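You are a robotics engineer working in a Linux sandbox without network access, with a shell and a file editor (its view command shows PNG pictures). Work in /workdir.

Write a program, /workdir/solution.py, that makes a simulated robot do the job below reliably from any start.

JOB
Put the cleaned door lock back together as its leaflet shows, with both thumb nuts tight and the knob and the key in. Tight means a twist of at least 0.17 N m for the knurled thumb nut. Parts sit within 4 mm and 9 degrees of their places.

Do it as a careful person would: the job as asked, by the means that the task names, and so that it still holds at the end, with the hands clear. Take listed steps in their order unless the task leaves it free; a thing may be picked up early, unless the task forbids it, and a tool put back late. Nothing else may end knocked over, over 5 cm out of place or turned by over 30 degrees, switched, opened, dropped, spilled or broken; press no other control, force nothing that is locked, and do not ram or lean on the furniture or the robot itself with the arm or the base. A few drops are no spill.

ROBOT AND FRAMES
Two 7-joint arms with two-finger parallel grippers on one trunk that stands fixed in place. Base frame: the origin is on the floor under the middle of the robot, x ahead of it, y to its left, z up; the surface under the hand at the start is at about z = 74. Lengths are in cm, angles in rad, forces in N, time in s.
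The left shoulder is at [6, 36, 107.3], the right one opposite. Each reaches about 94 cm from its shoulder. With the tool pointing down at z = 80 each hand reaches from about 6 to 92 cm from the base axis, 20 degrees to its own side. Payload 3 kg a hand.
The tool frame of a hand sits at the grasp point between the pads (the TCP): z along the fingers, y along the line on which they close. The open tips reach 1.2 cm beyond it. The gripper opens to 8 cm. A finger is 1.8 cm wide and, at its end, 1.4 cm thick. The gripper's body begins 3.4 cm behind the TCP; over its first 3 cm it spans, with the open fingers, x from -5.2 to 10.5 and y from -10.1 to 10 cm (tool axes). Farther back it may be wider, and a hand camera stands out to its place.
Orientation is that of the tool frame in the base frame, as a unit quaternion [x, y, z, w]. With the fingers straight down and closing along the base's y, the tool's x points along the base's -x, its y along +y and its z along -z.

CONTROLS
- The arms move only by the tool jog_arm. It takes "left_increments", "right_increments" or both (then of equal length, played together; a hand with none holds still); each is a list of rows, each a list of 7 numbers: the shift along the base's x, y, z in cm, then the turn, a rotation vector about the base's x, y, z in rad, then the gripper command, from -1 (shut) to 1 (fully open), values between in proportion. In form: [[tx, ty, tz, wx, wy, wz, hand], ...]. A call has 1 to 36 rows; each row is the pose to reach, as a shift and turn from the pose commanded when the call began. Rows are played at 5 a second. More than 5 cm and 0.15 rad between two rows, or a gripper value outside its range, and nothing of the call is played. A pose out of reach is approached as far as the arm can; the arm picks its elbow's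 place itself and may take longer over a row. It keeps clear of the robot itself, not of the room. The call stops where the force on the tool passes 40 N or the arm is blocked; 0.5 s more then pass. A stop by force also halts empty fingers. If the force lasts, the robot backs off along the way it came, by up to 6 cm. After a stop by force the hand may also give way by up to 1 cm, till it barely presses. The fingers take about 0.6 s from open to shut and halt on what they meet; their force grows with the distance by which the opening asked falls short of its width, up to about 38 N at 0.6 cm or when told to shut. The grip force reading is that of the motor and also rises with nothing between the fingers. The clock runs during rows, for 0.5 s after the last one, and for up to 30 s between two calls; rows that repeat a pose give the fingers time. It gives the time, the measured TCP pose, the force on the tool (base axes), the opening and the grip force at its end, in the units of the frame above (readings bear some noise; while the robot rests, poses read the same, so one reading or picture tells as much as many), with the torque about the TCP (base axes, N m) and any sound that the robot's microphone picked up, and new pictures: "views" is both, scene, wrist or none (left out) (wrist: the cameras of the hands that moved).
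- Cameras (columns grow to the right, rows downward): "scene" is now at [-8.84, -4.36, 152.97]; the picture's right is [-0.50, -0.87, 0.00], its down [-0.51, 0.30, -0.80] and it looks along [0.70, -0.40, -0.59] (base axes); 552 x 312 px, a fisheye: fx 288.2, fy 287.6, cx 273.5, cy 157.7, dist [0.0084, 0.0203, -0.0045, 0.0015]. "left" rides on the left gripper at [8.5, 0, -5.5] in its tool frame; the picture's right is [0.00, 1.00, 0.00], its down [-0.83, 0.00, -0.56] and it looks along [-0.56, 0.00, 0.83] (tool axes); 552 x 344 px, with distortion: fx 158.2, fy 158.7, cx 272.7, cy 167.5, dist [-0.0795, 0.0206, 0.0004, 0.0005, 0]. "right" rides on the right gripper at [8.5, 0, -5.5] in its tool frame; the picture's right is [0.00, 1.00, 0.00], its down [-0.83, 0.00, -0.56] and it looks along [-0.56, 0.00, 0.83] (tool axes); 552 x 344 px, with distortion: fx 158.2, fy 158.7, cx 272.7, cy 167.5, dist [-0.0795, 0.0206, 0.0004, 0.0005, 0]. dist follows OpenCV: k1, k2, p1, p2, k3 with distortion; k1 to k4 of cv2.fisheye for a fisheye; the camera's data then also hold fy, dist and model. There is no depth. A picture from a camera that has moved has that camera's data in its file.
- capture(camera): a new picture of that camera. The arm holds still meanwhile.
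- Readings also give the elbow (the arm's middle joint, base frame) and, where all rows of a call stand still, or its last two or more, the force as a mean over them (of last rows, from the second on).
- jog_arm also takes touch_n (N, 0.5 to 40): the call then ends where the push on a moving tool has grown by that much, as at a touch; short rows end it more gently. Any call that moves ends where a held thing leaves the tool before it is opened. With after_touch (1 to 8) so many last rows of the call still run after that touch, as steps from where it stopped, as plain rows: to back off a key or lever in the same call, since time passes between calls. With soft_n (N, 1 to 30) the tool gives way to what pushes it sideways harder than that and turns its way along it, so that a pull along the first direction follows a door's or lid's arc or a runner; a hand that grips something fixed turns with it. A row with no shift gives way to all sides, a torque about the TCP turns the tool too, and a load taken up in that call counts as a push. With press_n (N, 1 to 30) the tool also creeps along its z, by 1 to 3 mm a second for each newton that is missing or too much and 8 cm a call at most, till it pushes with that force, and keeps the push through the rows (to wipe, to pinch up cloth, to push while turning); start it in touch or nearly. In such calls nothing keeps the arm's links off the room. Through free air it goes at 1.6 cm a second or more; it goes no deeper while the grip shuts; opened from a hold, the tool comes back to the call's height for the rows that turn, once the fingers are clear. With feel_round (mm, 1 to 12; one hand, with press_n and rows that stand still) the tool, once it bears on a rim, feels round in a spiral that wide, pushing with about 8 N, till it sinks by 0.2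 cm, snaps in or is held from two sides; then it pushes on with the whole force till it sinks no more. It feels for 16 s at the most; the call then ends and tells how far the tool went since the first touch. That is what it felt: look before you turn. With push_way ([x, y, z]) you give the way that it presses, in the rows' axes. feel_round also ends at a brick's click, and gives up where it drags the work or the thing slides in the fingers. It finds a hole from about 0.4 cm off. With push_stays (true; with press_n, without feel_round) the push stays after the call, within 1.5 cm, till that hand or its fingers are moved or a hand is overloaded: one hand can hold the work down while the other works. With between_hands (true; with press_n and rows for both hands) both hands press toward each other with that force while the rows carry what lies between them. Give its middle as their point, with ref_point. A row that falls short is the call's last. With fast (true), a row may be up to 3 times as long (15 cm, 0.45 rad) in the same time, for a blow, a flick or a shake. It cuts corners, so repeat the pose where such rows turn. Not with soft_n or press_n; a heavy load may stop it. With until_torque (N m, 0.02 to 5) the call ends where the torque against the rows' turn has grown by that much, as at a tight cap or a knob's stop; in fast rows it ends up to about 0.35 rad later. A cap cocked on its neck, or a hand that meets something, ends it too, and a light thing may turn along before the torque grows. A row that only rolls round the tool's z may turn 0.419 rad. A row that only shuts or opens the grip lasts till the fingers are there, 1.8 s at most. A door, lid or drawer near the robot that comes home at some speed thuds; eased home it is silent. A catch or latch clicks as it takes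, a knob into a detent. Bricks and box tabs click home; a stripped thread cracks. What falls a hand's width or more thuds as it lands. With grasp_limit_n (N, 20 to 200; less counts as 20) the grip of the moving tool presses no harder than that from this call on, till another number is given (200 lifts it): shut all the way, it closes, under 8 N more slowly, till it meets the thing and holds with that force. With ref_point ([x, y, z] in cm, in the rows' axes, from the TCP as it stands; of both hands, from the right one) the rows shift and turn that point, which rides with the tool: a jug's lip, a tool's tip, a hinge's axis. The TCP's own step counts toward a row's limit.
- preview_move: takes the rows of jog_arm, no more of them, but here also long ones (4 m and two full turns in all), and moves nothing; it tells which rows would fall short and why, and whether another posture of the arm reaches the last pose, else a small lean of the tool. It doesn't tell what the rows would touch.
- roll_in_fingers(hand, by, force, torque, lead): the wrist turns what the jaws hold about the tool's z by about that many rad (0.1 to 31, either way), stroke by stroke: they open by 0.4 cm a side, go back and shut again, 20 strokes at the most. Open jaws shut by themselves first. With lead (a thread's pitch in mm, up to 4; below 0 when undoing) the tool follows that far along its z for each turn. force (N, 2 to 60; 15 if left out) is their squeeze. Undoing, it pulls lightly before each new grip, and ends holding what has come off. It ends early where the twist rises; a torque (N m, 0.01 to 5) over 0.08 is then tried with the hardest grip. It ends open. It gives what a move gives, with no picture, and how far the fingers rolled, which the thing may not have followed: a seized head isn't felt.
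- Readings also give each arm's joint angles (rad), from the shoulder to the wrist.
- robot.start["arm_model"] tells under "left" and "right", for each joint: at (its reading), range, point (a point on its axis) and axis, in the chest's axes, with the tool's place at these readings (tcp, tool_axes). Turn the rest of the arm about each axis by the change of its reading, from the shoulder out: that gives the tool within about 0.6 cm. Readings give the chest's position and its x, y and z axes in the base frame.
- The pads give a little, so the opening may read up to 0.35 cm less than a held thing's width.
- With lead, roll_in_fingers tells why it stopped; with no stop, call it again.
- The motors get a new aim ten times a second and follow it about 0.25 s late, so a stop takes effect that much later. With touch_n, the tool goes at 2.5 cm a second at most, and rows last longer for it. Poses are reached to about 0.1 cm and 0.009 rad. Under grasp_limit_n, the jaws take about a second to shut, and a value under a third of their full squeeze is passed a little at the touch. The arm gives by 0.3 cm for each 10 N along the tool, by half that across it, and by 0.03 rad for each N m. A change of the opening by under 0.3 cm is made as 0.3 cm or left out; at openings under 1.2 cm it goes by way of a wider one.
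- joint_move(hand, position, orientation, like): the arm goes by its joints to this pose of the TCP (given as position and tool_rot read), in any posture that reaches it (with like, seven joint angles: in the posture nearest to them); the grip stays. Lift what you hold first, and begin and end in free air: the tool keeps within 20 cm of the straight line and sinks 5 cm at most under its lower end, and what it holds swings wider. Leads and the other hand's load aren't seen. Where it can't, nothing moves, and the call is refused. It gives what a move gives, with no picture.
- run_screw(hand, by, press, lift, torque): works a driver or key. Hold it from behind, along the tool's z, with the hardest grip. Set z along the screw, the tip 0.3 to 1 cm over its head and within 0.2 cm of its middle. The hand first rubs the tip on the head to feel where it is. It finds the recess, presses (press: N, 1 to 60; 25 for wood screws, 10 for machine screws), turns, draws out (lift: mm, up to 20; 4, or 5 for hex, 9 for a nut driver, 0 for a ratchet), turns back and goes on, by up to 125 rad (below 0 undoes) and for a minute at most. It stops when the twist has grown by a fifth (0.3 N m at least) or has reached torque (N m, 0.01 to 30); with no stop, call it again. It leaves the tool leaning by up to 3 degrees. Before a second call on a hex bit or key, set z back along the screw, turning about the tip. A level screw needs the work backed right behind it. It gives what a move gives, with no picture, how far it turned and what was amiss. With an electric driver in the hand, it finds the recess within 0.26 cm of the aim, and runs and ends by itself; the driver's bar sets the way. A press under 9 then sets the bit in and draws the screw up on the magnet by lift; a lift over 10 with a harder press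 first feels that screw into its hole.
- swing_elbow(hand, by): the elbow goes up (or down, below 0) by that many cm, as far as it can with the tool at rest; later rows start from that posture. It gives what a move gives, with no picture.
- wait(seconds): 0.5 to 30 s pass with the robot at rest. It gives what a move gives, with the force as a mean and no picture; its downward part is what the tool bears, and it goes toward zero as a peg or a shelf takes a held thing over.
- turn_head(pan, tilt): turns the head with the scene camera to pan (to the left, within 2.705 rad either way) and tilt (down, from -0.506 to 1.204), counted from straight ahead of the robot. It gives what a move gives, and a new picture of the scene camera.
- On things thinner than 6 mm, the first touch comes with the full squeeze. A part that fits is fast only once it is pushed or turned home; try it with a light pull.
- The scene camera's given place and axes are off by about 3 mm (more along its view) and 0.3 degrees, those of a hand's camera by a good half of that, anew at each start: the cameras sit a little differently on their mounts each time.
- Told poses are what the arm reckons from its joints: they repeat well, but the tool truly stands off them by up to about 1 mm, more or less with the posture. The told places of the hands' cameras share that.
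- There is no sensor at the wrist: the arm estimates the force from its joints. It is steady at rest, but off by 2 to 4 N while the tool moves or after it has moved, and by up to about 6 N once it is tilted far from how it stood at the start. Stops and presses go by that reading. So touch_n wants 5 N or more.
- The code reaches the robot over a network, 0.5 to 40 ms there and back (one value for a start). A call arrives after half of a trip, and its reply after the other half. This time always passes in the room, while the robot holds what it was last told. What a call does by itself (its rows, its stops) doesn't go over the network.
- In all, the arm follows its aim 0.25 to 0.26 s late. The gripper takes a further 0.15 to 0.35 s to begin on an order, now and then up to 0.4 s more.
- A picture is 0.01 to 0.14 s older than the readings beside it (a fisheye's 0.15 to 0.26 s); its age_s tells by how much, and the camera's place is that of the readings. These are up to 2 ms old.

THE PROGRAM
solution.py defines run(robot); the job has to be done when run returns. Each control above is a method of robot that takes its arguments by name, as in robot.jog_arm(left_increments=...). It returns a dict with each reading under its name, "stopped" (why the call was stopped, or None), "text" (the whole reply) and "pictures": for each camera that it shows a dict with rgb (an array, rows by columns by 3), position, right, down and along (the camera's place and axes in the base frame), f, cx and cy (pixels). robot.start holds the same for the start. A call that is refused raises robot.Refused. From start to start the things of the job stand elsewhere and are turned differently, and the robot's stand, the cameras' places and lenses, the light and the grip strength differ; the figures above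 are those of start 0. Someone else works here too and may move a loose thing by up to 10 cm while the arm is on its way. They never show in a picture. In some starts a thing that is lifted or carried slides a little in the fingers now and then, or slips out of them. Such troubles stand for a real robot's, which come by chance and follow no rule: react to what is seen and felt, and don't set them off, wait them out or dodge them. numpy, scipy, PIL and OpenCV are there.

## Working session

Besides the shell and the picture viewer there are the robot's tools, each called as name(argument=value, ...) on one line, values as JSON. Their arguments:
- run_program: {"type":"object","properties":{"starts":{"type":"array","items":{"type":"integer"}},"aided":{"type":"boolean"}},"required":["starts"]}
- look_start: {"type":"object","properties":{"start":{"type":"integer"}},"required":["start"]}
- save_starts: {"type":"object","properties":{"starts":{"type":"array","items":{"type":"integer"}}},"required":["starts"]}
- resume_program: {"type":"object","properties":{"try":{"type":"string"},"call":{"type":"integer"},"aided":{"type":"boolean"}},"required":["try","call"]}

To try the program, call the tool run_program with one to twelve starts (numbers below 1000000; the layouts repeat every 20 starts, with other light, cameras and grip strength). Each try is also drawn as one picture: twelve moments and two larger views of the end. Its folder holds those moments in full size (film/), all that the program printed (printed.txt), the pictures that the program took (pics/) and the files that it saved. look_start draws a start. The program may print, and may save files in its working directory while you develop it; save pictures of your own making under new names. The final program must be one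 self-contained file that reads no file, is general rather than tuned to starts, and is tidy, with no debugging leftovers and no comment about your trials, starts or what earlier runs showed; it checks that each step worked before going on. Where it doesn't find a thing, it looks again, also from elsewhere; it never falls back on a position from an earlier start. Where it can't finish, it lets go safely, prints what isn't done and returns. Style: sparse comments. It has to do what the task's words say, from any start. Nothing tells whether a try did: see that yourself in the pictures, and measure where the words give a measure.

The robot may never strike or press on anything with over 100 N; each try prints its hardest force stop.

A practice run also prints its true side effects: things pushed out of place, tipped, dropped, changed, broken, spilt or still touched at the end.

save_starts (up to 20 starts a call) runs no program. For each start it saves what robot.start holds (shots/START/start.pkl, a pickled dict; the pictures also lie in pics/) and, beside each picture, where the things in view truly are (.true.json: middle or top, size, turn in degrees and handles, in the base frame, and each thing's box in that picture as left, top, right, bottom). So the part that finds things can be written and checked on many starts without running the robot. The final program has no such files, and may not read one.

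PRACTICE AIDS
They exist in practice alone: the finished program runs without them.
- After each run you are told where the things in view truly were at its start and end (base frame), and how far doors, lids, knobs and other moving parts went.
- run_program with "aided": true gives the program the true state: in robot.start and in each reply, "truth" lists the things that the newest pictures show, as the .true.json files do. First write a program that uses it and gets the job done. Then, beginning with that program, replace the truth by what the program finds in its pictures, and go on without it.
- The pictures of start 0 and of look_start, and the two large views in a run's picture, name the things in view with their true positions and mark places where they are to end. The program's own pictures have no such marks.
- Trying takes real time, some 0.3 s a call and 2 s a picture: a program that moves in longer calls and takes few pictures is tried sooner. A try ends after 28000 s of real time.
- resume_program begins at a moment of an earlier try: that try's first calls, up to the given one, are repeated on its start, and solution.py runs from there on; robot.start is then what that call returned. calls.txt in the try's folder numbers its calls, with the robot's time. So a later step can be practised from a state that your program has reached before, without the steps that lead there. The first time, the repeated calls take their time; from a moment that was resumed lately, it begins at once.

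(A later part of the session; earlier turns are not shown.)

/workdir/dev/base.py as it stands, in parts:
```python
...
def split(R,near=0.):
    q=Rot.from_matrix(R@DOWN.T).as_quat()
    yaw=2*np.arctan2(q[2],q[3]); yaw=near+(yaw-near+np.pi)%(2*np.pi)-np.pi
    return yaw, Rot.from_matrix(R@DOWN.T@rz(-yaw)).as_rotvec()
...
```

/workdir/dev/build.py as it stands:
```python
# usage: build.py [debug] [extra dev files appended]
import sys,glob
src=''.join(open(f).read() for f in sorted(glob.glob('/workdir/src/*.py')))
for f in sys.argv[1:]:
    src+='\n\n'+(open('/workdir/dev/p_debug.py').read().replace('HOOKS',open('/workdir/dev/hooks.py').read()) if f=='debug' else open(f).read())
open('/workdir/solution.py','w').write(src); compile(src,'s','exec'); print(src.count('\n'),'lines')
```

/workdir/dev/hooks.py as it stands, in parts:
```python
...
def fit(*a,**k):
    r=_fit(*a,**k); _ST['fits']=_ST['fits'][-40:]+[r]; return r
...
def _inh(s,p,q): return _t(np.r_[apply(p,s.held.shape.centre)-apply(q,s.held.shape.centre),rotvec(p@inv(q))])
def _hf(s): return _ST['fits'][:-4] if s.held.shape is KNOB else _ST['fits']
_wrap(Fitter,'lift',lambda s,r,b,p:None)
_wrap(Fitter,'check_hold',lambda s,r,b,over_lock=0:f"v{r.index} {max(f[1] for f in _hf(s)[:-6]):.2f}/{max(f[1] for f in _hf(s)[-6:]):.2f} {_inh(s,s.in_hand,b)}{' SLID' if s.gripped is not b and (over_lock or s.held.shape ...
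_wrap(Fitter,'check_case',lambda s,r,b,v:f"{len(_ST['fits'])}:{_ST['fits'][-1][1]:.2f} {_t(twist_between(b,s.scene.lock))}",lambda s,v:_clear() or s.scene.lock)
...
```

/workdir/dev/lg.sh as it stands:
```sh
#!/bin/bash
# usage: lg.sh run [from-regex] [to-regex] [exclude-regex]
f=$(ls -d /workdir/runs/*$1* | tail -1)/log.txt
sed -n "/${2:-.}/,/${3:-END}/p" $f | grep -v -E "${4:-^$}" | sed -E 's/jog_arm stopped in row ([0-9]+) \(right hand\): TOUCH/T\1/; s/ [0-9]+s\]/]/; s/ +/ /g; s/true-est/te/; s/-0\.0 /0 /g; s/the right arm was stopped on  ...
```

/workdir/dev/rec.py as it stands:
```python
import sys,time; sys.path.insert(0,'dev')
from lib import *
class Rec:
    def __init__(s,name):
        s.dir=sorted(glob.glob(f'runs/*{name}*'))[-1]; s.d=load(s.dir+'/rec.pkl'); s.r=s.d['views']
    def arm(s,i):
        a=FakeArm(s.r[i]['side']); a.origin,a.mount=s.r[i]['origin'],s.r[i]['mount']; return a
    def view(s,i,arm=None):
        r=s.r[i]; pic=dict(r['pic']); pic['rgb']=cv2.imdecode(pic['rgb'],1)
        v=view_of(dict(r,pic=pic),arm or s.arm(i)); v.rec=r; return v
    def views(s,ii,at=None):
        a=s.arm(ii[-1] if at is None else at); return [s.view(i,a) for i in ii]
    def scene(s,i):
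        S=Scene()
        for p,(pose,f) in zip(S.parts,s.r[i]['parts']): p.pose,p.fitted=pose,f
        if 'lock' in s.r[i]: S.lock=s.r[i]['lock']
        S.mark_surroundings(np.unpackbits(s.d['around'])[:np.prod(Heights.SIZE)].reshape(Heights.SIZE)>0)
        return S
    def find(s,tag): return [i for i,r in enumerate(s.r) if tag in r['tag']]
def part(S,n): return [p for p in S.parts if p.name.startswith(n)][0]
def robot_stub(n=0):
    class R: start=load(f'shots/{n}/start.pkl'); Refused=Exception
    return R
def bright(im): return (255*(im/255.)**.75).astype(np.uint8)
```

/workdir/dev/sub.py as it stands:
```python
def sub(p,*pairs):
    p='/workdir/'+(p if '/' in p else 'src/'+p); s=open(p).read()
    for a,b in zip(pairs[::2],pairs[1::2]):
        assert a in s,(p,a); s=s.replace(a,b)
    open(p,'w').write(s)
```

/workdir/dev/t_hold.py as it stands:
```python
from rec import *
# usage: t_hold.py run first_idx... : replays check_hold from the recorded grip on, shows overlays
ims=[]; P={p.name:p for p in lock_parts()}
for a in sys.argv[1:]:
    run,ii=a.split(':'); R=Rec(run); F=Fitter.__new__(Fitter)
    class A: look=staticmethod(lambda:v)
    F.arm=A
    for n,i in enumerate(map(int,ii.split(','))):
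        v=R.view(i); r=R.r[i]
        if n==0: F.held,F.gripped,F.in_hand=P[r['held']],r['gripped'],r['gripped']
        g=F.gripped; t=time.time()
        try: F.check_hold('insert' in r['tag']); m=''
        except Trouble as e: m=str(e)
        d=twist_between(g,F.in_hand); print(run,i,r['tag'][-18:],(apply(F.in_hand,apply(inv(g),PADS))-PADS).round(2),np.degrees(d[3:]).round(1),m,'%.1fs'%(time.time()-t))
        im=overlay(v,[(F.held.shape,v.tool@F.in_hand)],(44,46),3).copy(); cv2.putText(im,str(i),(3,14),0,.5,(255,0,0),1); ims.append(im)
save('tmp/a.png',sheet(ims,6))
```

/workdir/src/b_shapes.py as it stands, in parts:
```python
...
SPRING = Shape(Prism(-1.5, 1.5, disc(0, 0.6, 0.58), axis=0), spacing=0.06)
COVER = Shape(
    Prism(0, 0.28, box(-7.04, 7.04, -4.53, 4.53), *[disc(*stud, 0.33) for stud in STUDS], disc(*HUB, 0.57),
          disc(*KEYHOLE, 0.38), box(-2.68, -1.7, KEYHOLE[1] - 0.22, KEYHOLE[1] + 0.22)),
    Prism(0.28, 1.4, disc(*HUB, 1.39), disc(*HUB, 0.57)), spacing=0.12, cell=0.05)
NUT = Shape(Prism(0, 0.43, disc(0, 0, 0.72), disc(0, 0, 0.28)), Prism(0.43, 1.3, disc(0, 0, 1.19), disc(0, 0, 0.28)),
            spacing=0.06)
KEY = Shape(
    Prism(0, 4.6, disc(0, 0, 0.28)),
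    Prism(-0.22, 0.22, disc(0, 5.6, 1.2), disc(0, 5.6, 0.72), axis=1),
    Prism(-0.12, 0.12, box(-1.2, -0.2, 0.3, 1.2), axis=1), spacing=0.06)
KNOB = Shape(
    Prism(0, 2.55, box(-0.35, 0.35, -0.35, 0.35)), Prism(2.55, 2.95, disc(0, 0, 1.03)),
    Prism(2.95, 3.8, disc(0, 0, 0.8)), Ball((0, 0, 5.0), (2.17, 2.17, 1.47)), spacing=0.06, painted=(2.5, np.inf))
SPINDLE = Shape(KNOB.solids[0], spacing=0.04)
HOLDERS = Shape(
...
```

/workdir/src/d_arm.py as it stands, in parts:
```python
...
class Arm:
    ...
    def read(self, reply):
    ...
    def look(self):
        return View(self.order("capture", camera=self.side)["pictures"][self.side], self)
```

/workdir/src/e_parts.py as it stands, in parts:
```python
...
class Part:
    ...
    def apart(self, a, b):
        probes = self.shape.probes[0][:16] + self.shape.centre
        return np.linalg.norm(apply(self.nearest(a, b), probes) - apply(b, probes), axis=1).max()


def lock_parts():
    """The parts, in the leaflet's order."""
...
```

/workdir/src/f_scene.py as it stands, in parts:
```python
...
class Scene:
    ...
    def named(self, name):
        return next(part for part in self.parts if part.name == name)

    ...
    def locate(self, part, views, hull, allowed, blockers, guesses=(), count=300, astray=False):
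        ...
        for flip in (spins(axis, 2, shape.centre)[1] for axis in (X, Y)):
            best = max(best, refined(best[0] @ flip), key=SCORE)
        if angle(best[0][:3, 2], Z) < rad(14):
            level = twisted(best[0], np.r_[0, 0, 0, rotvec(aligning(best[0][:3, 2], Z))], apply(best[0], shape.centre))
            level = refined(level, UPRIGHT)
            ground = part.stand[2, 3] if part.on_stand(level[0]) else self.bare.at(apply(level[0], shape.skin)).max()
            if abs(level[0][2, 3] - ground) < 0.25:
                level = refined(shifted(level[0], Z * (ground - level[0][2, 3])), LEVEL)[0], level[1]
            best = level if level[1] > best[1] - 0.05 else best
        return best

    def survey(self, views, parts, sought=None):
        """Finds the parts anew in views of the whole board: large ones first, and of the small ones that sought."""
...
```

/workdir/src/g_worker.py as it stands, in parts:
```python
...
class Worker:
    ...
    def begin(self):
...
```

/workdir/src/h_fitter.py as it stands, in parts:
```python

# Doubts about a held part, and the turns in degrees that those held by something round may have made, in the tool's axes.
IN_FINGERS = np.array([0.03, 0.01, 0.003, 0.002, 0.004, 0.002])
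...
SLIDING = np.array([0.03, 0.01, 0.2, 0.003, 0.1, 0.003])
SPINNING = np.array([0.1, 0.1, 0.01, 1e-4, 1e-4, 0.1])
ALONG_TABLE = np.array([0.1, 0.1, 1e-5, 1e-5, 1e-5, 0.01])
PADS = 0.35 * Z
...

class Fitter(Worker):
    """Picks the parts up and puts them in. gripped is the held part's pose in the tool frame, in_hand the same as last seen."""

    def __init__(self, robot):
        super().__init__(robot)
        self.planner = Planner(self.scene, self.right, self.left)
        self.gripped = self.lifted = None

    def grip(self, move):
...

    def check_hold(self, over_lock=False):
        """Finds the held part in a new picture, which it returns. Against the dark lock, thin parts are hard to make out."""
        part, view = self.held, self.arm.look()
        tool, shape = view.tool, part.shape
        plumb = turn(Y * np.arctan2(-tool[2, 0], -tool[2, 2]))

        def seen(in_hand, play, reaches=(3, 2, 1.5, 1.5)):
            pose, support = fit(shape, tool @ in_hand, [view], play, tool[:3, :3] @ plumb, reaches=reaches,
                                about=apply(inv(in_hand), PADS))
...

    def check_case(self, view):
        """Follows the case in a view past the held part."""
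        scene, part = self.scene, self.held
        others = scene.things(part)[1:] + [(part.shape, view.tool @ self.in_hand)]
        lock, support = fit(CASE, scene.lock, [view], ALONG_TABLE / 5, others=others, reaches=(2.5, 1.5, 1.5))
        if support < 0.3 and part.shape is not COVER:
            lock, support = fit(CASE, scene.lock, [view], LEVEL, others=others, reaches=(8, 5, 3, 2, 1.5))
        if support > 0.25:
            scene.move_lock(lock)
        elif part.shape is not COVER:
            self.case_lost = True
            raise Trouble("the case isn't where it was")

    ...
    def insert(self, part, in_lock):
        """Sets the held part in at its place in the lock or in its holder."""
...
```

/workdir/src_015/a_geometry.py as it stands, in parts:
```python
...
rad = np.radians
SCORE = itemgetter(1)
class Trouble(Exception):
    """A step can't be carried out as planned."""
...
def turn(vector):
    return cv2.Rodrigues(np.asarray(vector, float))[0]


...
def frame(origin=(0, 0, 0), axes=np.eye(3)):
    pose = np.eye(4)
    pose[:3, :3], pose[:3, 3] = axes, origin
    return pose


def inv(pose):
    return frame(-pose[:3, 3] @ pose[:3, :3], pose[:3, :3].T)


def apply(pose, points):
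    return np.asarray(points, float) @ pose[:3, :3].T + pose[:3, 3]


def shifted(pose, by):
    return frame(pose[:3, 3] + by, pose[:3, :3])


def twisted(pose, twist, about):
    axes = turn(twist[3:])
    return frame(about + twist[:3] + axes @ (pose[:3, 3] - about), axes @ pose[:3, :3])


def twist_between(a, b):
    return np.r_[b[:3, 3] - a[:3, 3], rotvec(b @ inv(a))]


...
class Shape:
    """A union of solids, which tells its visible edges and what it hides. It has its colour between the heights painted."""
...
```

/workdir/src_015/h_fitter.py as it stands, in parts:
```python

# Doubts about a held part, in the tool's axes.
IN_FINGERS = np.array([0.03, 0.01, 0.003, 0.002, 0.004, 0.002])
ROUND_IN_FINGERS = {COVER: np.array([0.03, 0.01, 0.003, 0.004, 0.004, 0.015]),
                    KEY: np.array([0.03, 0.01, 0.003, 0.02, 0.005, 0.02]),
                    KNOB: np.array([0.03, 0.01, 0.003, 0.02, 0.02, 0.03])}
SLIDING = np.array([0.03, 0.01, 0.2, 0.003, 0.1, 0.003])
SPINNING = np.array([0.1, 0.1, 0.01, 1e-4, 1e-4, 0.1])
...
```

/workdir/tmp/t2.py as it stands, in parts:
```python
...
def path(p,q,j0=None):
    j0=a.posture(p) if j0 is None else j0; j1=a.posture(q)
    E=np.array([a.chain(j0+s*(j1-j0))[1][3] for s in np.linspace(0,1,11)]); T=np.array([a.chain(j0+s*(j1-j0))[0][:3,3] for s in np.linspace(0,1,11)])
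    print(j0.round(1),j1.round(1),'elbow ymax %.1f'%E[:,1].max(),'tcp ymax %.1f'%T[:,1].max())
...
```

View /workdir/tmp/a.png

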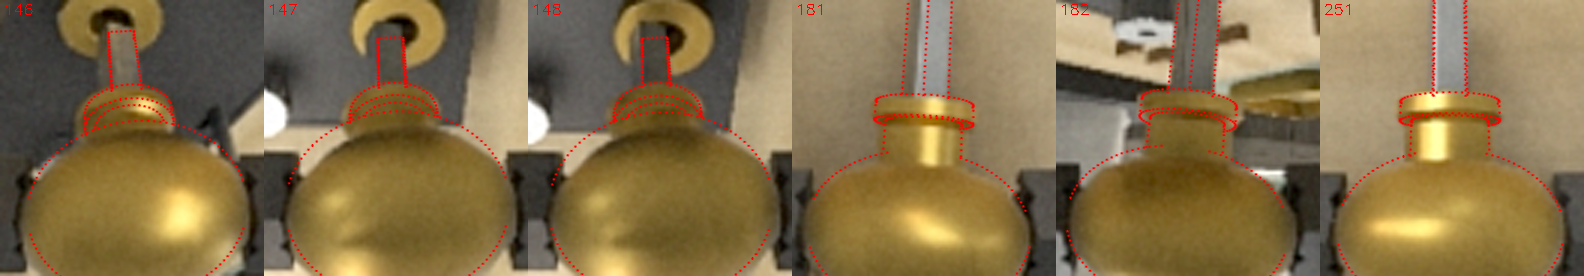

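```bash
cd /workdir && cat > tmp/e.py <<'E'
import sys; sys.path.insert(0,'dev')
from sub import sub
sub('b_shapes.py','SPINDLE = Shape(KNOB.solids[0], spacing=0.04)','KNOB_STEM = Shape(*KNOB.solids[:2], spacing=0.05)')
s=open('src/h_fitter.py').read()
def cut(a,b,new):
    global s
    i=s.index(a); j=s.index(b,i); s=s[:i]+new+s[j:]
cut('# Doubts about','SLIDING','''# Doubts about a held part, in the tool's axes.
IN_FINGERS = np.array([0.03, 0.01, 0.003, 0.002, 0.004, 0.002])
ROUND_IN_FINGERS = {COVER: np.array([0.03, 0.01, 0.003, 0.004, 0.004, 0.015]),
                    KEY: np.array([0.03, 0.01, 0.003, 0.01, 0.004, 0.02]),
                    KNOB_STEM: np.array([0.02, 0.02, 0.03, 0.015, 0.01, 0.03])}
''')
cut('SPINNING =','ALONG_TABLE','')
cut('    def check_hold(','    def check_case','''    def in_fingers(self, view, shape, guess, play=None, reaches=(3, 2, 1.5, 1.5)):
        """Fits the held part, or a piece of it, in a view; returns its pose in the tool frame and the support for that."""
        tool = view.tool
        play = ROUND_IN_FINGERS.get(shape, IN_FINGERS) if play is None else play
        whole = [] if shape is self.held.shape else [(self.held.shape, tool @ guess)]
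        pose, support = fit(shape, tool @ guess, [view], play, tool[:3, :3] @ plumb(tool), whole, reaches, apply(inv(guess), PADS))
        return inv(tool) @ pose, support

    def turned(self, degrees):
        return twisted(self.gripped, np.r_[0, 0, 0, rad(degrees)], PADS)

    def check_hold(self, over_lock=False):
        """Finds the held part in a new picture, which it returns. Against the dark lock, thin parts are hard to make out."""
        part, shape, view = self.held, self.held.shape, self.arm.look()
        if shape is KNOB and not over_lock:
            self.square_up(view)
        yaws = (0, 2, -2, 4, -4) if shape is COVER else (0,)
        self.in_hand, support = max((self.in_fingers(view, shape, self.turned(Z * yaw)) for yaw in yaws), key=SCORE)
        slides = [shifted(self.gripped, down * plumb(view.tool)[:, 2]) for down in (0, 0.5)]
        slides += [self.turned(Y * pitch) for pitch in (10, -10, 22, -22)]
        slid, better = max((self.in_fingers(view, shape, slide, SLIDING, (6, 4, 3, 2, 1.5, 1.5)) for slide in slides), key=SCORE)
        margin = 0.22 if shape is SPRING or part.tall and over_lock else 0.12
        if better > max(support, 0.23) + margin and part.apart(slid, self.gripped) > 0.35:
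            pivot = np.linalg.norm(twist_between(self.gripped, slid)[3:])
            self.gripped = self.in_hand = slid
            if pivot > rad(16) or shape in (NUT, SPRING):
                raise Trouble(f"the {part.name} has slid in the fingers")
        elif max(support, better) < 0.18:
            raise Trouble(f"the {part.name} is not in the fingers as it was taken")
        return view

    def square_up(self, view):
        """Finds the lean and heading of the held knob's spindle, as its ball may turn in the fingers."""
        guesses = [self.turned((roll, pitch, 0)) @ frame(axes=turn(Z * rad(spin)))
                   for roll in (0, 3, -3, 6, -6, 9, -9) for pitch in (0, 6, -6, 12, -12) for spin in (0, 22, -22, 45)]
        fits = [self.in_fingers(view, KNOB_STEM, guess, reaches=(2.5, 1.5, 1.5)) for guess in guesses]
        pose, support = max(fits, key=lambda found: found[1] - 0.1 * self.held.apart(found[0], self.gripped))
        if support > max(0.5, fits[0][1] + 0.14):
            self.gripped = pose

''')
cut('class Fitter','class Fitter','''def plumb(tool):
    """The tool's axes, in its own frame, pitched so that z points down."""
    return turn(Y * np.arctan2(-tool[2, 0], -tool[2, 2]))


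''')
open('src/h_fitter.py','w').write(s)
sub('dev/hooks.py',"_ST['fits'][:-4] if s.held.shape is KNOB else _ST['fits']","_ST['fits'][-(11 if s.held.shape is COVER else 7):]"," and (over_lock or s.held.shape not in (KNOB,COVER))","")
E
python tmp/e.py && python dev/build.py debug && python dev/t_hold.py 015_start51:133,134 015_start51:146,147 015_start51:181,182 015_start57:186,187 015_start48:164,165 015_start51:216,217; cat dev/cov.py
```

```text
1984 lines
015_start51 133 /lift/check_hold [ 0.01 -0.   -0.  ] [-0.  0. -0.]  1.8s
015_start51 134 /insert/check_hold [-0.04  0.02 -0.  ] [-0.1  0.1  0. ]  0.2s
015_start51 146 /lift/check_hold [-0.03 -0.    0.  ] [ 0.  -0.1 -0. ]  1.6s
015_start51 147 /insert/check_hold [-0.04 -0.01 -0.  ] [ 0. -0. -0.]  0.2s
015_start51 181 /lift/check_hold [-0.03 -0.02 -0.01] [-17.3   4.8 -16.6]  1.8s
015_start51 182 /insert/check_hold [ 0.   -0.01 -0.  ] [ 0.1  0.  -0.1]  0.2s
015_start57 186 /lift/check_hold [ 0.   -0.02  0.  ] [ 0. -0. -0.]  1.6s
015_start57 187 /insert/check_hold [0.05 0.01 0.  ] [ 0.   0.1 -0. ]  0.2s
015_start48 164 /lift/check_hold [0.02 0.01 0.02] [-0.  0.  0.]  1.4s
015_start48 165 /insert/check_hold [ 0.01 -0.   -0.  ] [ 0.   0.1 -0. ]  0.2s
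015_start51 216 /lift/check_hold [-0.02  0.    0.  ] [-0. -0. -0.]  0.3s
015_start51 217 /insert/check_hold [-0.02 -0.01 -0.03] [ 0. -0.  0.]  0.1s
from rec import *
np.set_printoptions(precision=2,suppress=True)
yaw=lambda P:np.degrees(np.arctan2(P[1,0],P[0,0]))
for run in sys.argv[1:]:
    R=Rec(run); n=0
    for i,r in enumerate(R.r[:-1]):
        if r['held']!='cover' or 'check_hold' not in r['tag']: continue
        n+=1
        if n>5 and run[-2:]=='53' and not 134<i<138 and i<147: continue
        nx=R.r[i+1]; T={t['name']:t for t in r['truth'] if 'size' in t}; c=T.get('black lock cover'); k=T.get('black lock case')
        tool=inv(r['origin'])@r['pose']; oy=yaw(r['origin'])
        est=tool@nx['in_hand'] if nx['in_hand'] is not None else None
        print(run[-2:],i,'z %.1f'%tool[2,3],'cover yaw grip %.1f seen %.1f true %.1f'%(yaw(tool@r['gripped']),yaw(est),c['yaw']-oy if c else np.nan),'te',(apply(inv(r['origin']),c['centre'])-apply(est,COVER.centre))[:2] if c else '', '| case est %.1f true %.1f'%(yaw(nx['lock']),k['yaw']-oy if k else np.nan),(apply(inv(r['origin']),k['centre'])-nx['lock'][:3,3])[:2] if k else '')
```

View /workdir/tmp/a.png

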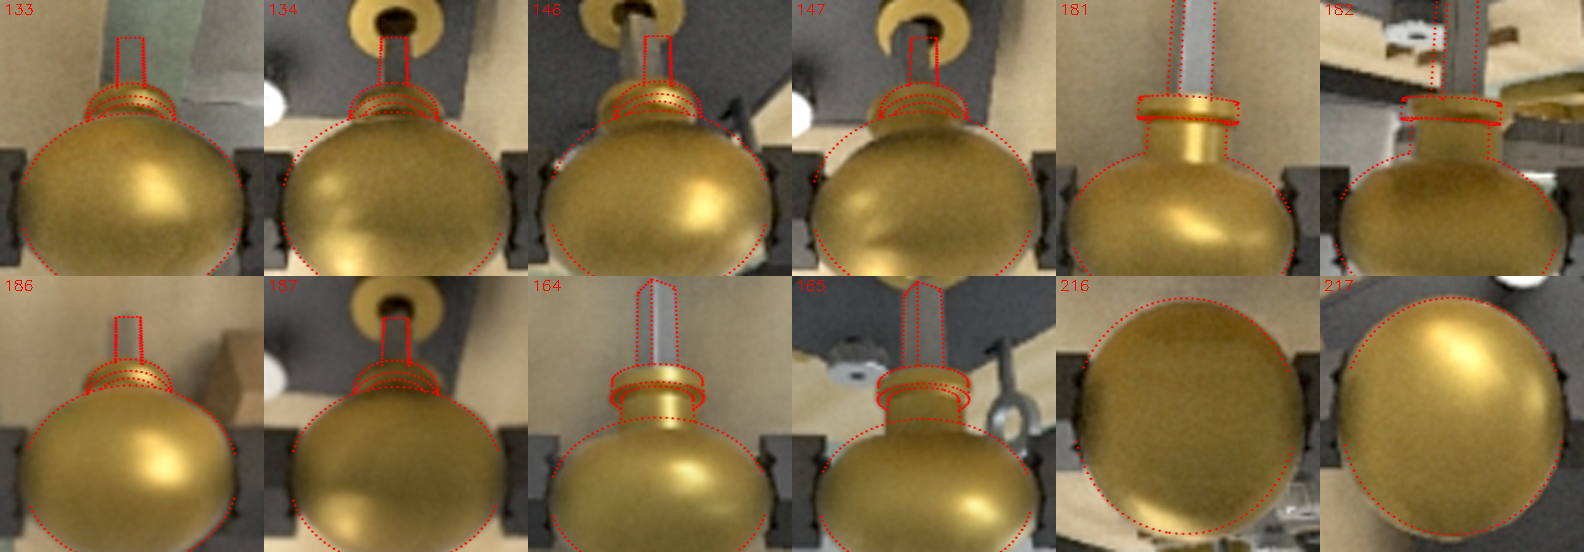

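```bash
cd /workdir && python - <<'E'
import sys; sys.path.insert(0,'dev')
from sub import sub
sub('f_scene.py','best = level if level[1] > best[1] - 0.05 else best','best = level if level[1] > best[1] - (0.2 if shape is KNOB else 0.05) else best')
E
cat > tmp/t.py <<'E'
import sys; sys.path.insert(0,'dev')
from rec import *
yaw=lambda P:np.degrees(np.arctan2(P[1,0],P[0,0])); P={p.name:p for p in lock_parts()}
for run in '41 48 51 53 57'.split():
    R=Rec('015_start'+run); n=0; F=Fitter.__new__(Fitter); out=[]
    class A: look=staticmethod(lambda:v)
    F.arm=A
    for i,r in enumerate(R.r[:-1]):
        if r['held']!='cover' or 'check_hold' not in r['tag']: continue
        if 'lift' in r['tag']: F.held,F.gripped=P['cover'],r['gripped']; n=0
        n+=1
        if n>4: continue
        v=R.view(i); F.check_hold('insert' in r['tag']); c=[t for t in r['truth'] if 'size' in t and t['name']=='black lock cover']
        if c:
            est=v.tool@F.in_hand; out.append('%.1f/%.1f'%(c[0]['yaw']-yaw(r['origin'])-yaw(v.tool@F.gripped),c[0]['yaw']-yaw(r['origin'])-yaw(est))+str((apply(inv(r['origin']),c[0]['centre'])-apply(est,COVER.centre))[:2].round(2)))
    print(run,*out)
E
python tmp/t.py
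cat > dev/x_feel.py <<'E'
# harness: only some parts, with errors put into the aim
ONLY=('follower','spring','cover','first nut','key','knob'); ERR={'cover':(.2,-.15,1.),'first nut':(.25,.1,0),'key':(-.25,.2,0),'knob':(.2,.25,25),'spring':(0,0,0)}
_target=Fitter.target
def _tg(s,p):
    e=ERR.get(p.name,(0,0,0)); return _target(s,p)@frame((e[0],e[1],0),turn(Z*rad(e[2])))
Fitter.target=_tg
_install=Fitter.install
def _ins(s,p):
    if not s.right.calibrated: s.begin(); s.survey()
    for n in ('latch',)+ONLY: _install(s,s.scene.named(n))
    raise Trouble('test over')
Fitter.install=_ins
E
python dev/build.py debug dev/x_feel.py
```

```text
41 0.6/0.1[-0.03  0.11] 0.8/0.4[-0.03  0.06] 1.5/1.0[0.02 0.06]
48 2.2/-0.4[-0.01  0.06] 2.2/0.1[-0.04 -0.02] 1.7/-0.3[-0.05  0.  ] 2.0/-0.3[-0.   -0.02]
51 0.1/-1.2[-0.05 -0.03] 0.6/0.3[-0.02 -0.04] 0.6/0.2[-0.08  0.03]
53 2.3/0.7[ 0.02 -0.08] 2.3/1.4[ 0.06 -0.15] 2.3/0.9[ 0.03 -0.07] 1.8/-1.5[-0.05  0.01] 1.8/0.5[-0.05 -0.06] 2.1/1.8[ 0.05 -0.09] 1.6/0.4[ 0.02 -0.07] 2.6/1.2[ 0.06 -0.06] 1.4/-0.1[0.08 0.07] 1.6/1.6[-0.1   0.07] 1.7/1.2[-0.13 -0.  ] 1.3/0.5[-0.08 -0.03]
57 -0.2/-0.5[ 0.11 -0.07] -0.1/-0.3[ 0.11 -0.02] -0.2/-0.2[ 0.1 -0.1]
1998 lines
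```

run_program(starts=[60,62,69], aided=true)

```text
start 60: the program ran to its end; ended at 2460 s after 1229 calls; force stops 1, the hardest at 40 N; side effects: none; picture: runs/023_start60/film.png
truly, at the start (base frame, cm): brass latch bolt middle [43.1, 19.2, 75.7], turned 78.0 degrees; brass follower middle [31.1, -26.5, 75.7], turned 13.0 degrees; coil spring middle [35.5, -16.0, 75.5], turned -153.0 degrees; blued dead bolt middle [31.6, 11.7, 75.7], turned -140.0 degrees; brass lever middle [42.0, -21.5, 76.1], turned -90.0 degrees; copper lever middle [36.0, -21.5, 76.1], turned -90.0 degrees; black lock cover middle [54.5, 11.5, 76.6], turned -90.0 degrees; brass door knob middle [57.6, -25.6, 78.1], turned -141.0 degrees; old door key middle [51.2, -29.1, 78.3], turned -90.0 degrees; knurled thumb nut middle [39.7, -7.3, 75.5], turned -69.0 degrees; knurled thumb nut middle [36.3, -31.7, 75.5], turned -105.0 degrees; folded grey t-shirt middle [55.6, -46.3, 77.1], turned -89.0 degrees; folded grey t-shirt middle [55.4, -47.1, 75.0], turned -91.0 degrees; door lock leaflet middle [77.2, -1.7, 87.3], turned -84.0 degrees; teal t-shirt middle [59.3, 36.3, 77.9], its own corners (two of the hem, then the upper outer ends) [[62.0, 32.1, 74.5], [58.3, 36.1, 74.5], [62.1, 47.7, 74.5], [62.9, 39.3, 74.5]], the middle of its top edge [61.4, 39.5, 80.2], 16% lying open; black lock case middle [48.0, -6.5, 76.4], turned -90.0 degrees
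truly, at the end (base frame, cm): brass latch bolt middle [42.9, 5.7, 76.1], turned 141.0 degrees; brass follower middle [39.2, 8.6, 76.1], turned 141.0 degrees; coil spring middle [36.7, 10.6, 75.9], turned 142.0 degrees; blued dead bolt middle [31.5, 12.3, 75.7], turned -136.0 degrees; brass lever middle [42.1, -21.3, 76.1], turned -90.0 degrees; copper lever middle [36.1, -21.3, 76.1], turned -90.0 degrees; black lock cover middle [42.4, 9.2, 77.7], turned 142.0 degrees; brass door knob middle [57.7, -25.4, 78.1], turned -141.0 degrees; old door key middle [51.3, -28.9, 78.3], turned -90.0 degrees; knurled thumb nut middle [45.9, 5.4, 77.9], turned 23.0 degrees; knurled thumb nut middle [34.0, -6.5, 75.5], turned 86.0 degrees; scrap tray middle [34.9, -43.3, 75.1], turned -90.0 degrees; folded grey t-shirt middle [55.6, -46.3, 77.1], turned -89.0 degrees; folded grey t-shirt middle [55.4, -47.1, 75.0], turned -91.0 degrees
the right arm was stopped on its way: stopped in row 11 (right hand): the held thing left the tool
the right arm was stopped on its way: stopped in row 14 (right hand): the held thing left the tool
the first nut isn't where it was
the right arm was stopped on its way: stopped in row 4 (right hand): the held thing left the tool
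there is no room to take the first nut
there is no room to take the first nut
  return _methods._mean(a, axis=axis, dtype=dtype,
  ret = ret.dtype.type(ret / rcount)
the case isn't where it was
the right arm was stopped on its way: stopped in row 5 (right hand): the force on the tool changed by as much as was asked
the right arm was stopped on its way: stopped in row 2 (right hand): the force on the tool changed by as much as was asked
giving up on the first nut
Not done: dead bolt, brass lever, copper lever, first nut, second nut, key, knob.

start 62: the program ran to its end; ended at 6740 s after 1026 calls; force stops 0; side effects: none; picture: runs/023_start62/film.png
truly, at the start (base frame, cm): brass latch bolt middle [34.8, -3.1, 75.7], turned -23.0 degrees; brass follower middle [30.1, -17.9, 75.7], turned 36.0 degrees; coil spring middle [31.3, -29.5, 75.5], turned -176.0 degrees; blued dead bolt middle [42.6, 14.8, 75.7], turned 177.0 degrees; brass lever middle [42.0, -21.5, 76.1], turned -90.0 degrees; copper lever middle [36.0, -21.5, 76.1], turned -90.0 degrees; black lock cover middle [54.5, 11.5, 76.6], turned -90.0 degrees; brass door knob middle [56.8, -2.7, 78.1], turned 180.0 degrees; old door key middle [51.3, -29.1, 78.3], turned -90.0 degrees; knurled thumb nut middle [44.7, 4.2, 75.5], turned -83.0 degrees; knurled thumb nut middle [58.9, -28.0, 75.5], turned -150.0 degrees; door lock leaflet middle [76.2, -8.4, 87.3], turned -87.0 degrees; black lock case middle [48.0, -6.5, 76.4], turned -90.0 degrees; pale plywood board middle [45.0, -6.5, 75.9], turned -90.0 degrees; folded grey t-shirt middle [55.6, -46.3, 77.1], turned -89.0 degrees; folded grey t-shirt middle [55.4, -47.1, 75.0], turned -91.0 degrees
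truly, at the end (base frame, cm): brass latch bolt middle [48.2, -5.6, 76.1], turned -69.0 degrees; blued dead bolt middle [42.6, 14.7, 75.7], turned 177.0 degrees; brass lever middle [42.0, -21.6, 76.1], turned -90.0 degrees; copper lever middle [36.0, -21.6, 76.1], turned -90.0 degrees; black lock cover middle [46.9, -8.8, 77.7], turned -69.0 degrees; brass door knob middle [51.2, -21.3, 78.4], turned -86.0 degrees; old door key middle [51.2, -29.1, 78.3], turned -90.0 degrees; knurled thumb nut middle [42.6, -7.3, 77.9], turned 67.0 degrees; knurled thumb nut middle [45.7, -3.9, 77.9], turned -149.0 degrees; scrap tray middle [34.9, -43.3, 75.1], turned -90.0 degrees; folded grey t-shirt middle [55.6, -46.3, 77.1], turned -89.0 degrees; folded grey t-shirt middle [55.4, -47.1, 75.0], turned -91.0 degrees
the spring isn't where it was
there is no room to take the first nut
the case isn't where it was
giving up on the first nut
Not done: dead bolt, brass lever, copper lever, first nut, second nut, key, knob.

start 69: the program ran to its end; ended at 2465 s after 1090 calls; force stops 2, the hardest at 76 N; side effects: none; picture: runs/023_start69/film.png
truly, at the start (base frame, cm): brass latch bolt middle [43.5, 10.9, 75.7], turned -90.0 degrees; brass follower middle [35.5, 17.6, 75.7], turned 163.0 degrees; coil spring middle [31.4, -30.5, 75.5], turned -37.0 degrees; blued dead bolt middle [30.1, 6.4, 75.7], turned -121.0 degrees; brass lever middle [42.0, -21.5, 76.1], turned -90.0 degrees; copper lever middle [36.0, -21.5, 76.1], turned -90.0 degrees; black lock cover middle [54.5, 11.5, 76.6], turned -90.0 degrees; brass door knob middle [57.3, -24.6, 78.1], turned 51.0 degrees; old door key middle [51.2, -29.1, 78.3], turned -90.0 degrees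; knurled thumb nut middle [39.4, -8.9, 75.5], turned -12.0 degrees; knurled thumb nut middle [38.2, -13.6, 75.5], turned -66.0 degrees; door lock leaflet middle [79.4, -4.4, 87.3], turned -88.0 degrees; folded grey t-shirt middle [55.6, -46.3, 77.1], turned -89.0 degrees; scrap tray middle [34.9, -43.3, 75.1], turned -90.0 degrees; black lock case middle [48.0, -6.5, 76.4], turned -90.0 degrees; pale plywood board middle [45.0, -6.5, 75.9], turned -90.0 degrees
truly, at the end (base frame, cm): brass latch bolt middle [51.5, -4.0, 76.1], turned -93.0 degrees; blued dead bolt middle [30.2, 6.7, 75.7], turned -121.0 degrees; brass lever middle [42.1, -21.2, 76.1], turned -90.0 degrees; copper lever middle [36.1, -21.2, 76.1], turned -90.0 degrees; black lock cover middle [49.0, -6.2, 77.7], turned -93.0 degrees; brass door knob middle [57.4, -24.3, 78.1], turned 51.0 degrees; old door key middle [51.3, -28.8, 78.3], turned -90.0 degrees; knurled thumb nut middle [45.6, 8.5, 75.5], turned 104.0 degrees; knurled thumb nut middle [50.0, -1.3, 77.9], turned 26.0 degrees; scrap tray middle [34.9, -43.3, 75.1], turned -90.0 degrees; folded grey t-shirt middle [55.6, -46.3, 77.1], turned -89.0 degrees; folded grey t-shirt middle [55.4, -47.1, 75.0], turned -91.0 degrees
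the right arm was stopped on its way: stopped in row 1 (right hand): the held thing left the tool
the first nut doesn't go in
the first nut doesn't go in
the first nut doesn't go in
the case isn't where it was
the first nut doesn't go in
the first nut doesn't go in
the first nut doesn't go in
the first nut has slid in the fingers
the case isn't where it was
the first nut doesn't go in
the first nut doesn't go in
the right arm was stopped on its way: stopped in row 5 (right hand): the held thing left the tool
the first nut doesn't go in
giving up on the first nut
Not done: dead bolt, brass lever, copper lever, first nut, second nut, key, knob.
```

```bash
cd /workdir; W=260 bash dev/lg.sh 023_start69 "grip spring" END "others|swing_to|check_case|inspect|survey|recover" | head -75
```

```text
[128] grip spring v39 0.34 w 1.09/1.16 F 33.3 hold [.05 0 -.01] 
[130] check_hold v40 0.57/0.59 [0 0 0](0 0 0) 
[135] step touch 0.13 F [.80 -.10 1.70] 
[145] next_move right spring cost 0.0 open 3.0 lean 0 -> lock 
[151] grip spring v44 0.49 w 1.07/1.16 F 34.5 hold [-.03 0 .05] 
[153] check_hold v45 0.24/0.44 [0 0 0](0 0 0) 
[158] check_hold v46 0.57/0.70 [.04 0 0](0 0 0) 
[160] check_hold v47 0.50/0.67 [0 0 0](0 0 0) 
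[166] step touch 0.32 F [.40 .50 1.20] 
[166] insert spring short 0.20 camera yaw 180 
[177] verify v48 spr ok 0.47/0.52[-.06 -.01 0](0 0 -1) te [ 0.13 -0.02 0.02] yaw 1 tilt 0 lock 0.53 [.10 .15 0](0 0 1) case te [.05 .02] 1
[183] next_move right cover cost 0.0 open 4.6 lean 0 -> lock 
[190] grip cover v54 0.65 w 2.69/2.78 F 34.3 hold [-.01 0 -.02] 
[192] check_hold v55 0.66/0.67 [.05 -.01 .01](0 0 0) 
[193] ! jog_arm stopped in row 1 (right hand): the held thing left the tool
[193] insert TROUBLE WAY: stopped in row 1 (right hand): the held thing left the tool
[204] next_move right cover cost 0.0 open 4.6 lean 0 -> lock 
[210] grip cover v59 0.74 w 2.69/2.78 F 34.1 hold [.02 0 0] 
[212] check_hold v60 0.64/0.64 [0 .05 -.01](0 0 0) 
[215] check_hold v61 0.62/0.62 [.02 .03 -.01](0 0 0) 
[217] check_hold v62 0.49/0.51 [.03 .04 -.02](0 0 0) 
[219] step down 0.13 F [2.40 .90 1.80] 
[220] rock None [-.01 .04 0](0 0 0) F [-.20 1.60 5.00] 
[220] insert cover short 0.03 camera yaw 316 
[229] verify v63 cov ok 0.48/0.50[0 -.01 0](0 0 0) te [0.08 0.01 0.04] yaw 2 tilt 0 lock 0.58 [.27 .07 0](0 0 1) case te [.09 0] 1
[235] GONE key te [ 0.01 -0.03 0.02] yaw 0 tilt 0
[255] next_move right first nut cost 0.1 open 4.2 lean 4 -> lock 
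[261] grip first nut v78 0.57 w 2.31/2.38 F 33.9 hold [-.06 0 0] 
[263] check_hold v79 0.33/0.38 [-.04 0 0](0 0 0) 
[266] check_hold v80 0.33/0.39 [0 0 0](0 0 0) 
[268] check_hold v81 0.38/0.48 [.01 0 0](0 0 0) 
[273] step touch 0.13 F [.90 .90 .70] 
[273] insert first nut short 0.50 camera yaw 241 
[274] ! roll_in_fingers fingers rolled: 16.93 strokes: 6
[275] ! roll_in_fingers fingers rolled: 15.708 strokes: 6
[276] ! roll_in_fingers fingers rolled: 1.937 strokes: 3 stopped: the twist at the wrist rose to the torque asked for
[280] ! T11
[298] bear_down False z 4.95 F 20 mean -0.00 [.01 -.07 -.02 -.03 -.13 -.09 .06 -.05 0 .05 .05 .06 .10 -.08] 
[299] ! roll_in_fingers fingers rolled: 0.035 strokes: 2 stopped: the twist at the wrist rose to the torque asked for
[303] ! T11
[321] bear_down False z 4.94 F 21 mean -0.03 [.09 .07 .12 .07 -.01 -.06 0 -.07 .07 .09 -.10 -.09 -.08 -.03] 
[322] ! roll_in_fingers fingers rolled: 0.0 strokes: 0 stopped: the grip shut on nothing
[322] tighten False z -0.67 
[331] verify v82 fir BAD 0.11/0.14[-.04 -.11 0](0 0 -4) te [ 2.3 -0.93 0.18] yaw 123 tilt 0 lock 0.26 [.24 .07 0](0 0 1) case te [2.81 -.80] 4
[358] next_move right first nut cost 0.2 open 4.2 lean 5 -> lock 
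[364] grip first nut v97 0.55 w 2.31/2.38 F 33.8 hold [.04 0 .01] 
[366] check_hold v98 0.36/0.42 [0 .01 0](0 0 0) 
[369] check_hold v99 0.37/0.46 [-.04 0 0](0 0 0) 
[371] check_hold v100 0.44/0.61 [-.07 0 0](0 0 0) 
[376] step down 0.84 F [-2.20 -3.20 20.10] 
[377] ! jog_arm the right tool went since the first touch: [0.63, 0.08, -0.01]
[377] feel_in False [-.06 .63 -.02](0 0 0) F [-1.50 5.10 8.20] 
[379] check_hold v101 0.32/0.52 [-.02 0 0](0 0 0) 
[384] step down 0.82 F [4.50 -2.10 25.40] 
[385] ! jog_arm the right tool went since the first touch: [0.57, 0.17, 0.0]
[385] feel_in False [-.18 .58 0](0 0 0) F [-.50 3.70 7.70] 
[387] check_hold v102 0.31/0.52 [-.03 0 0](0 0 0) 
[392] step down 0.82 F [7.90 -3.60 23.90] 
[393] ! jog_arm the right tool went since the first touch: [0.61, 0.18, 0.0]
[393] feel_in False [-.18 .56 0](0 0 0) F [-.80 4.40 8.10] 
[395] check_hold v103 0.35/0.50 [0 0 0](0 0 0) 
[400] step touch 0.84 F [1.10 2.90 1.80] 
[401] ! jog_arm the right tool went since the first touch: [-0.04, -0.63, 0.01]
[401] feel_in False [.65 0 -.01](0 0 0) F [2.90 -.70 8.60] 
[402] insert TROUBLE the first nut doesn't go in
[408] step touch -0.17 F [2.70 1.80 1.30] 
[424] next_move right first nut cost 0.0 open 4.2 lean 0 -> lock 
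[431] grip first nut v107 0.69 w 2.27/2.38 F 34.1 hold [.08 0 .02] 
[433] check_hold v108 0.40/0.46 [0 -.01 0](0 0 0) 
[437] check_hold v109 0.39/0.42 [.01 .01 0](0 0 0) 
[439] check_hold v110 0.47/0.50 [.02 .01 0](0 0 0) 
[444] step touch 0.84 F [1.60 -.40 2.10] 
[445] ! jog_arm the right tool went since the first touch: [0.65, 0.04, -0.01]
[445] feel_in False [-.06 .67 -.02](0 0 0) F [-2.20 5.00 6.90] 
[447] check_hold v111 0.36/0.51 [-.08 0 0](0 0 0) 
```

```bash
cd /workdir && W=230 bash dev/lg.sh 023_start62 "grip spring" END "others|swing_to|check_case|check_hold|inspect|survey|recover" | head -60
```

```text
[177] grip spring v46 0.20 w 2.92/3.0 F 40.7 hold [.04 0 .02] 
[184] step touch 0.03 F [1.70 0 -.10] 
[194] next_move right spring cost 0.0 open 3.0 lean 0 -> lock 
[197] grip TROUBLE the spring isn't where it was
[236] next_move right spring cost 2.0 open 1.7 lean 5 -> lock 
[243] grip spring v67 0.40 w 1.05/1.16 F 40.9 hold [0 0 .01] 
[255] step touch 0.36 F [-1.20 .40 1.90] 
[255] insert spring short 0.24 camera yaw 180 
[267] verify v71 spr ok 0.50/0.54[-.01 .04 0](0 0 0) te [-0.17 -0.05 0.02] yaw -180 tilt 22 lock 0.56 [.31 .26 0](0 0 0) case te [-.08 .01] 0
[273] next_move right cover cost 0.0 open 4.6 lean 0 -> lock 
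[278] ! T10
[279] grip cover v77 0.70 w 2.69/2.78 F 41.4 hold [0 0 .01] 
[289] step touch 1.00 F [-1.60 .50 -2.00] 
[290] ! jog_arm the right tool went since the first touch: [-0.31, -0.31, -0.63]
[290] feel_in True [.29 -.30 -.66](-1 3 0) F [3.20 -1.00 2.30] 
[291] step down 0.29 F [1.90 -1.80 10.10] 
[292] rock None [-.08 0 -.07](0 0 0) F [-.10 -.20 11.20] 
[292] insert cover short 0.23 camera yaw 136 
[303] verify v81 cov BAD 0.28/0.35[-.03 -.38 .23](-1 1 0) te [ 0. 0.05 -0.19] yaw 2 tilt 0 lock 0.32 [.76 .30 0](0 0 1) case te [-.03 -.43] 2
[318] next_move right cover cost 0.0 open 4.6 lean 0 -> lock 
[325] ! T9
[326] grip cover v90 0.65 w 2.69/2.78 F 40.9 hold [-.02 0 .11] 
[335] step touch 0.62 F [-1.60 .20 -1.40] 
[336] ! jog_arm the right tool went since the first touch: [0.08, -0.12, -0.51] stopped in row 2 (right hand): it sank and bears again, or is held from two sides
[336] feel_in True [.11 .12 -.55](2 0 0) F [-1.80 .80 -2.90] 
[337] step down 0.07 F [-2.70 .20 -.30] 
[338] rock None [-.07 0 -.01](0 0 0) F [-.70 2.50 4.00] 
[338] insert cover short -0.13 camera yaw 137 
[350] verify v94 cov ok 0.48/0.49[-.02 .01 0](0 0 0) te [-0.1 -0.04 0.04] yaw 3 tilt 0 lock 0.43 [.94 .30 0](0 0 3) case te [-.02 -.03] 3
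[360] next_move right first nut cost 1.6 open 3.4 lean 7 -> [ 6. -11. 0.03] yaw -180.0 tilt 0.0 
[368] grip first nut v100 0.69 w 2.26/2.38 F 40.4 hold [.04 0 .03] 
[376] step down 0.04 F [1.80 -.70 1.20] 
[385] next_move right first nut cost 0.0 open 4.2 lean 0 -> lock 
[393] grip first nut v105 0.62 w 2.26/2.38 F 40.9 hold [-.04 0 .01] 
[403] step down 0.24 F [-3.10 -.40 4.50] 
[403] insert first nut short 0.61 camera yaw 183 
[404] ! roll_in_fingers fingers rolled: 15.882 strokes: 6
[405] ! roll_in_fingers fingers rolled: 15.708 strokes: 6
[406] ! roll_in_fingers fingers rolled: 15.708 strokes: 6
[407] ! roll_in_fingers fingers rolled: 15.708 strokes: 6
[408] ! roll_in_fingers fingers rolled: 15.708 strokes: 6
[409] ! roll_in_fingers fingers rolled: 15.708 strokes: 6
[410] ! roll_in_fingers fingers rolled: 15.708 strokes: 6
[410] tighten False z 0.11 
[422] verify v109 fir ok 0.55/0.58[0 -.03 0](0 0 -3) te [-0.02 -0.07 0.01] yaw -116 tilt 0 lock 0.49 [1.18 .15 0](0 0 3) case te [-.05 .02] 3
[436] next_move right first nut cost 0.0 open 4.2 lean 0 -> lock 
[444] grip first nut v118 0.69 w 2.26/2.38 F 40.9 hold [.04 0 .02] 
[445] ! roll_in_fingers fingers rolled: 16.057 strokes: 6
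[446] ! roll_in_fingers fingers rolled: 15.708 strokes: 6
[447] ! roll_in_fingers fingers rolled: 15.708 strokes: 6
[448] ! roll_in_fingers fingers rolled: 15.708 strokes: 6
[449] ! roll_in_fingers fingers rolled: 15.708 strokes: 6
[450] ! roll_in_fingers fingers rolled: 15.708 strokes: 6
[451] ! roll_in_fingers fingers rolled: 15.708 strokes: 6
[451] tighten False z 0.52 
[463] verify v119 fir BAD 0.62/0.65[.28 0 0](0 0 -2) te [-0.05 -0.07 0.01] yaw 32 tilt 0 lock 0.42 [1.43 -.21 0](0 0 5) case te [.29 -.02] 5
[475] next_move right first nut cost 0.0 open 4.2 lean 0 -> lock 
[483] grip first nut v128 0.72 w 2.30/2.38 F 41.0 hold [-.01 0 0] 
[484] ! roll_in_fingers fingers rolled: 15.882 strokes: 6
[485] ! roll_in_fingers fingers rolled: 15.708 strokes: 6
```

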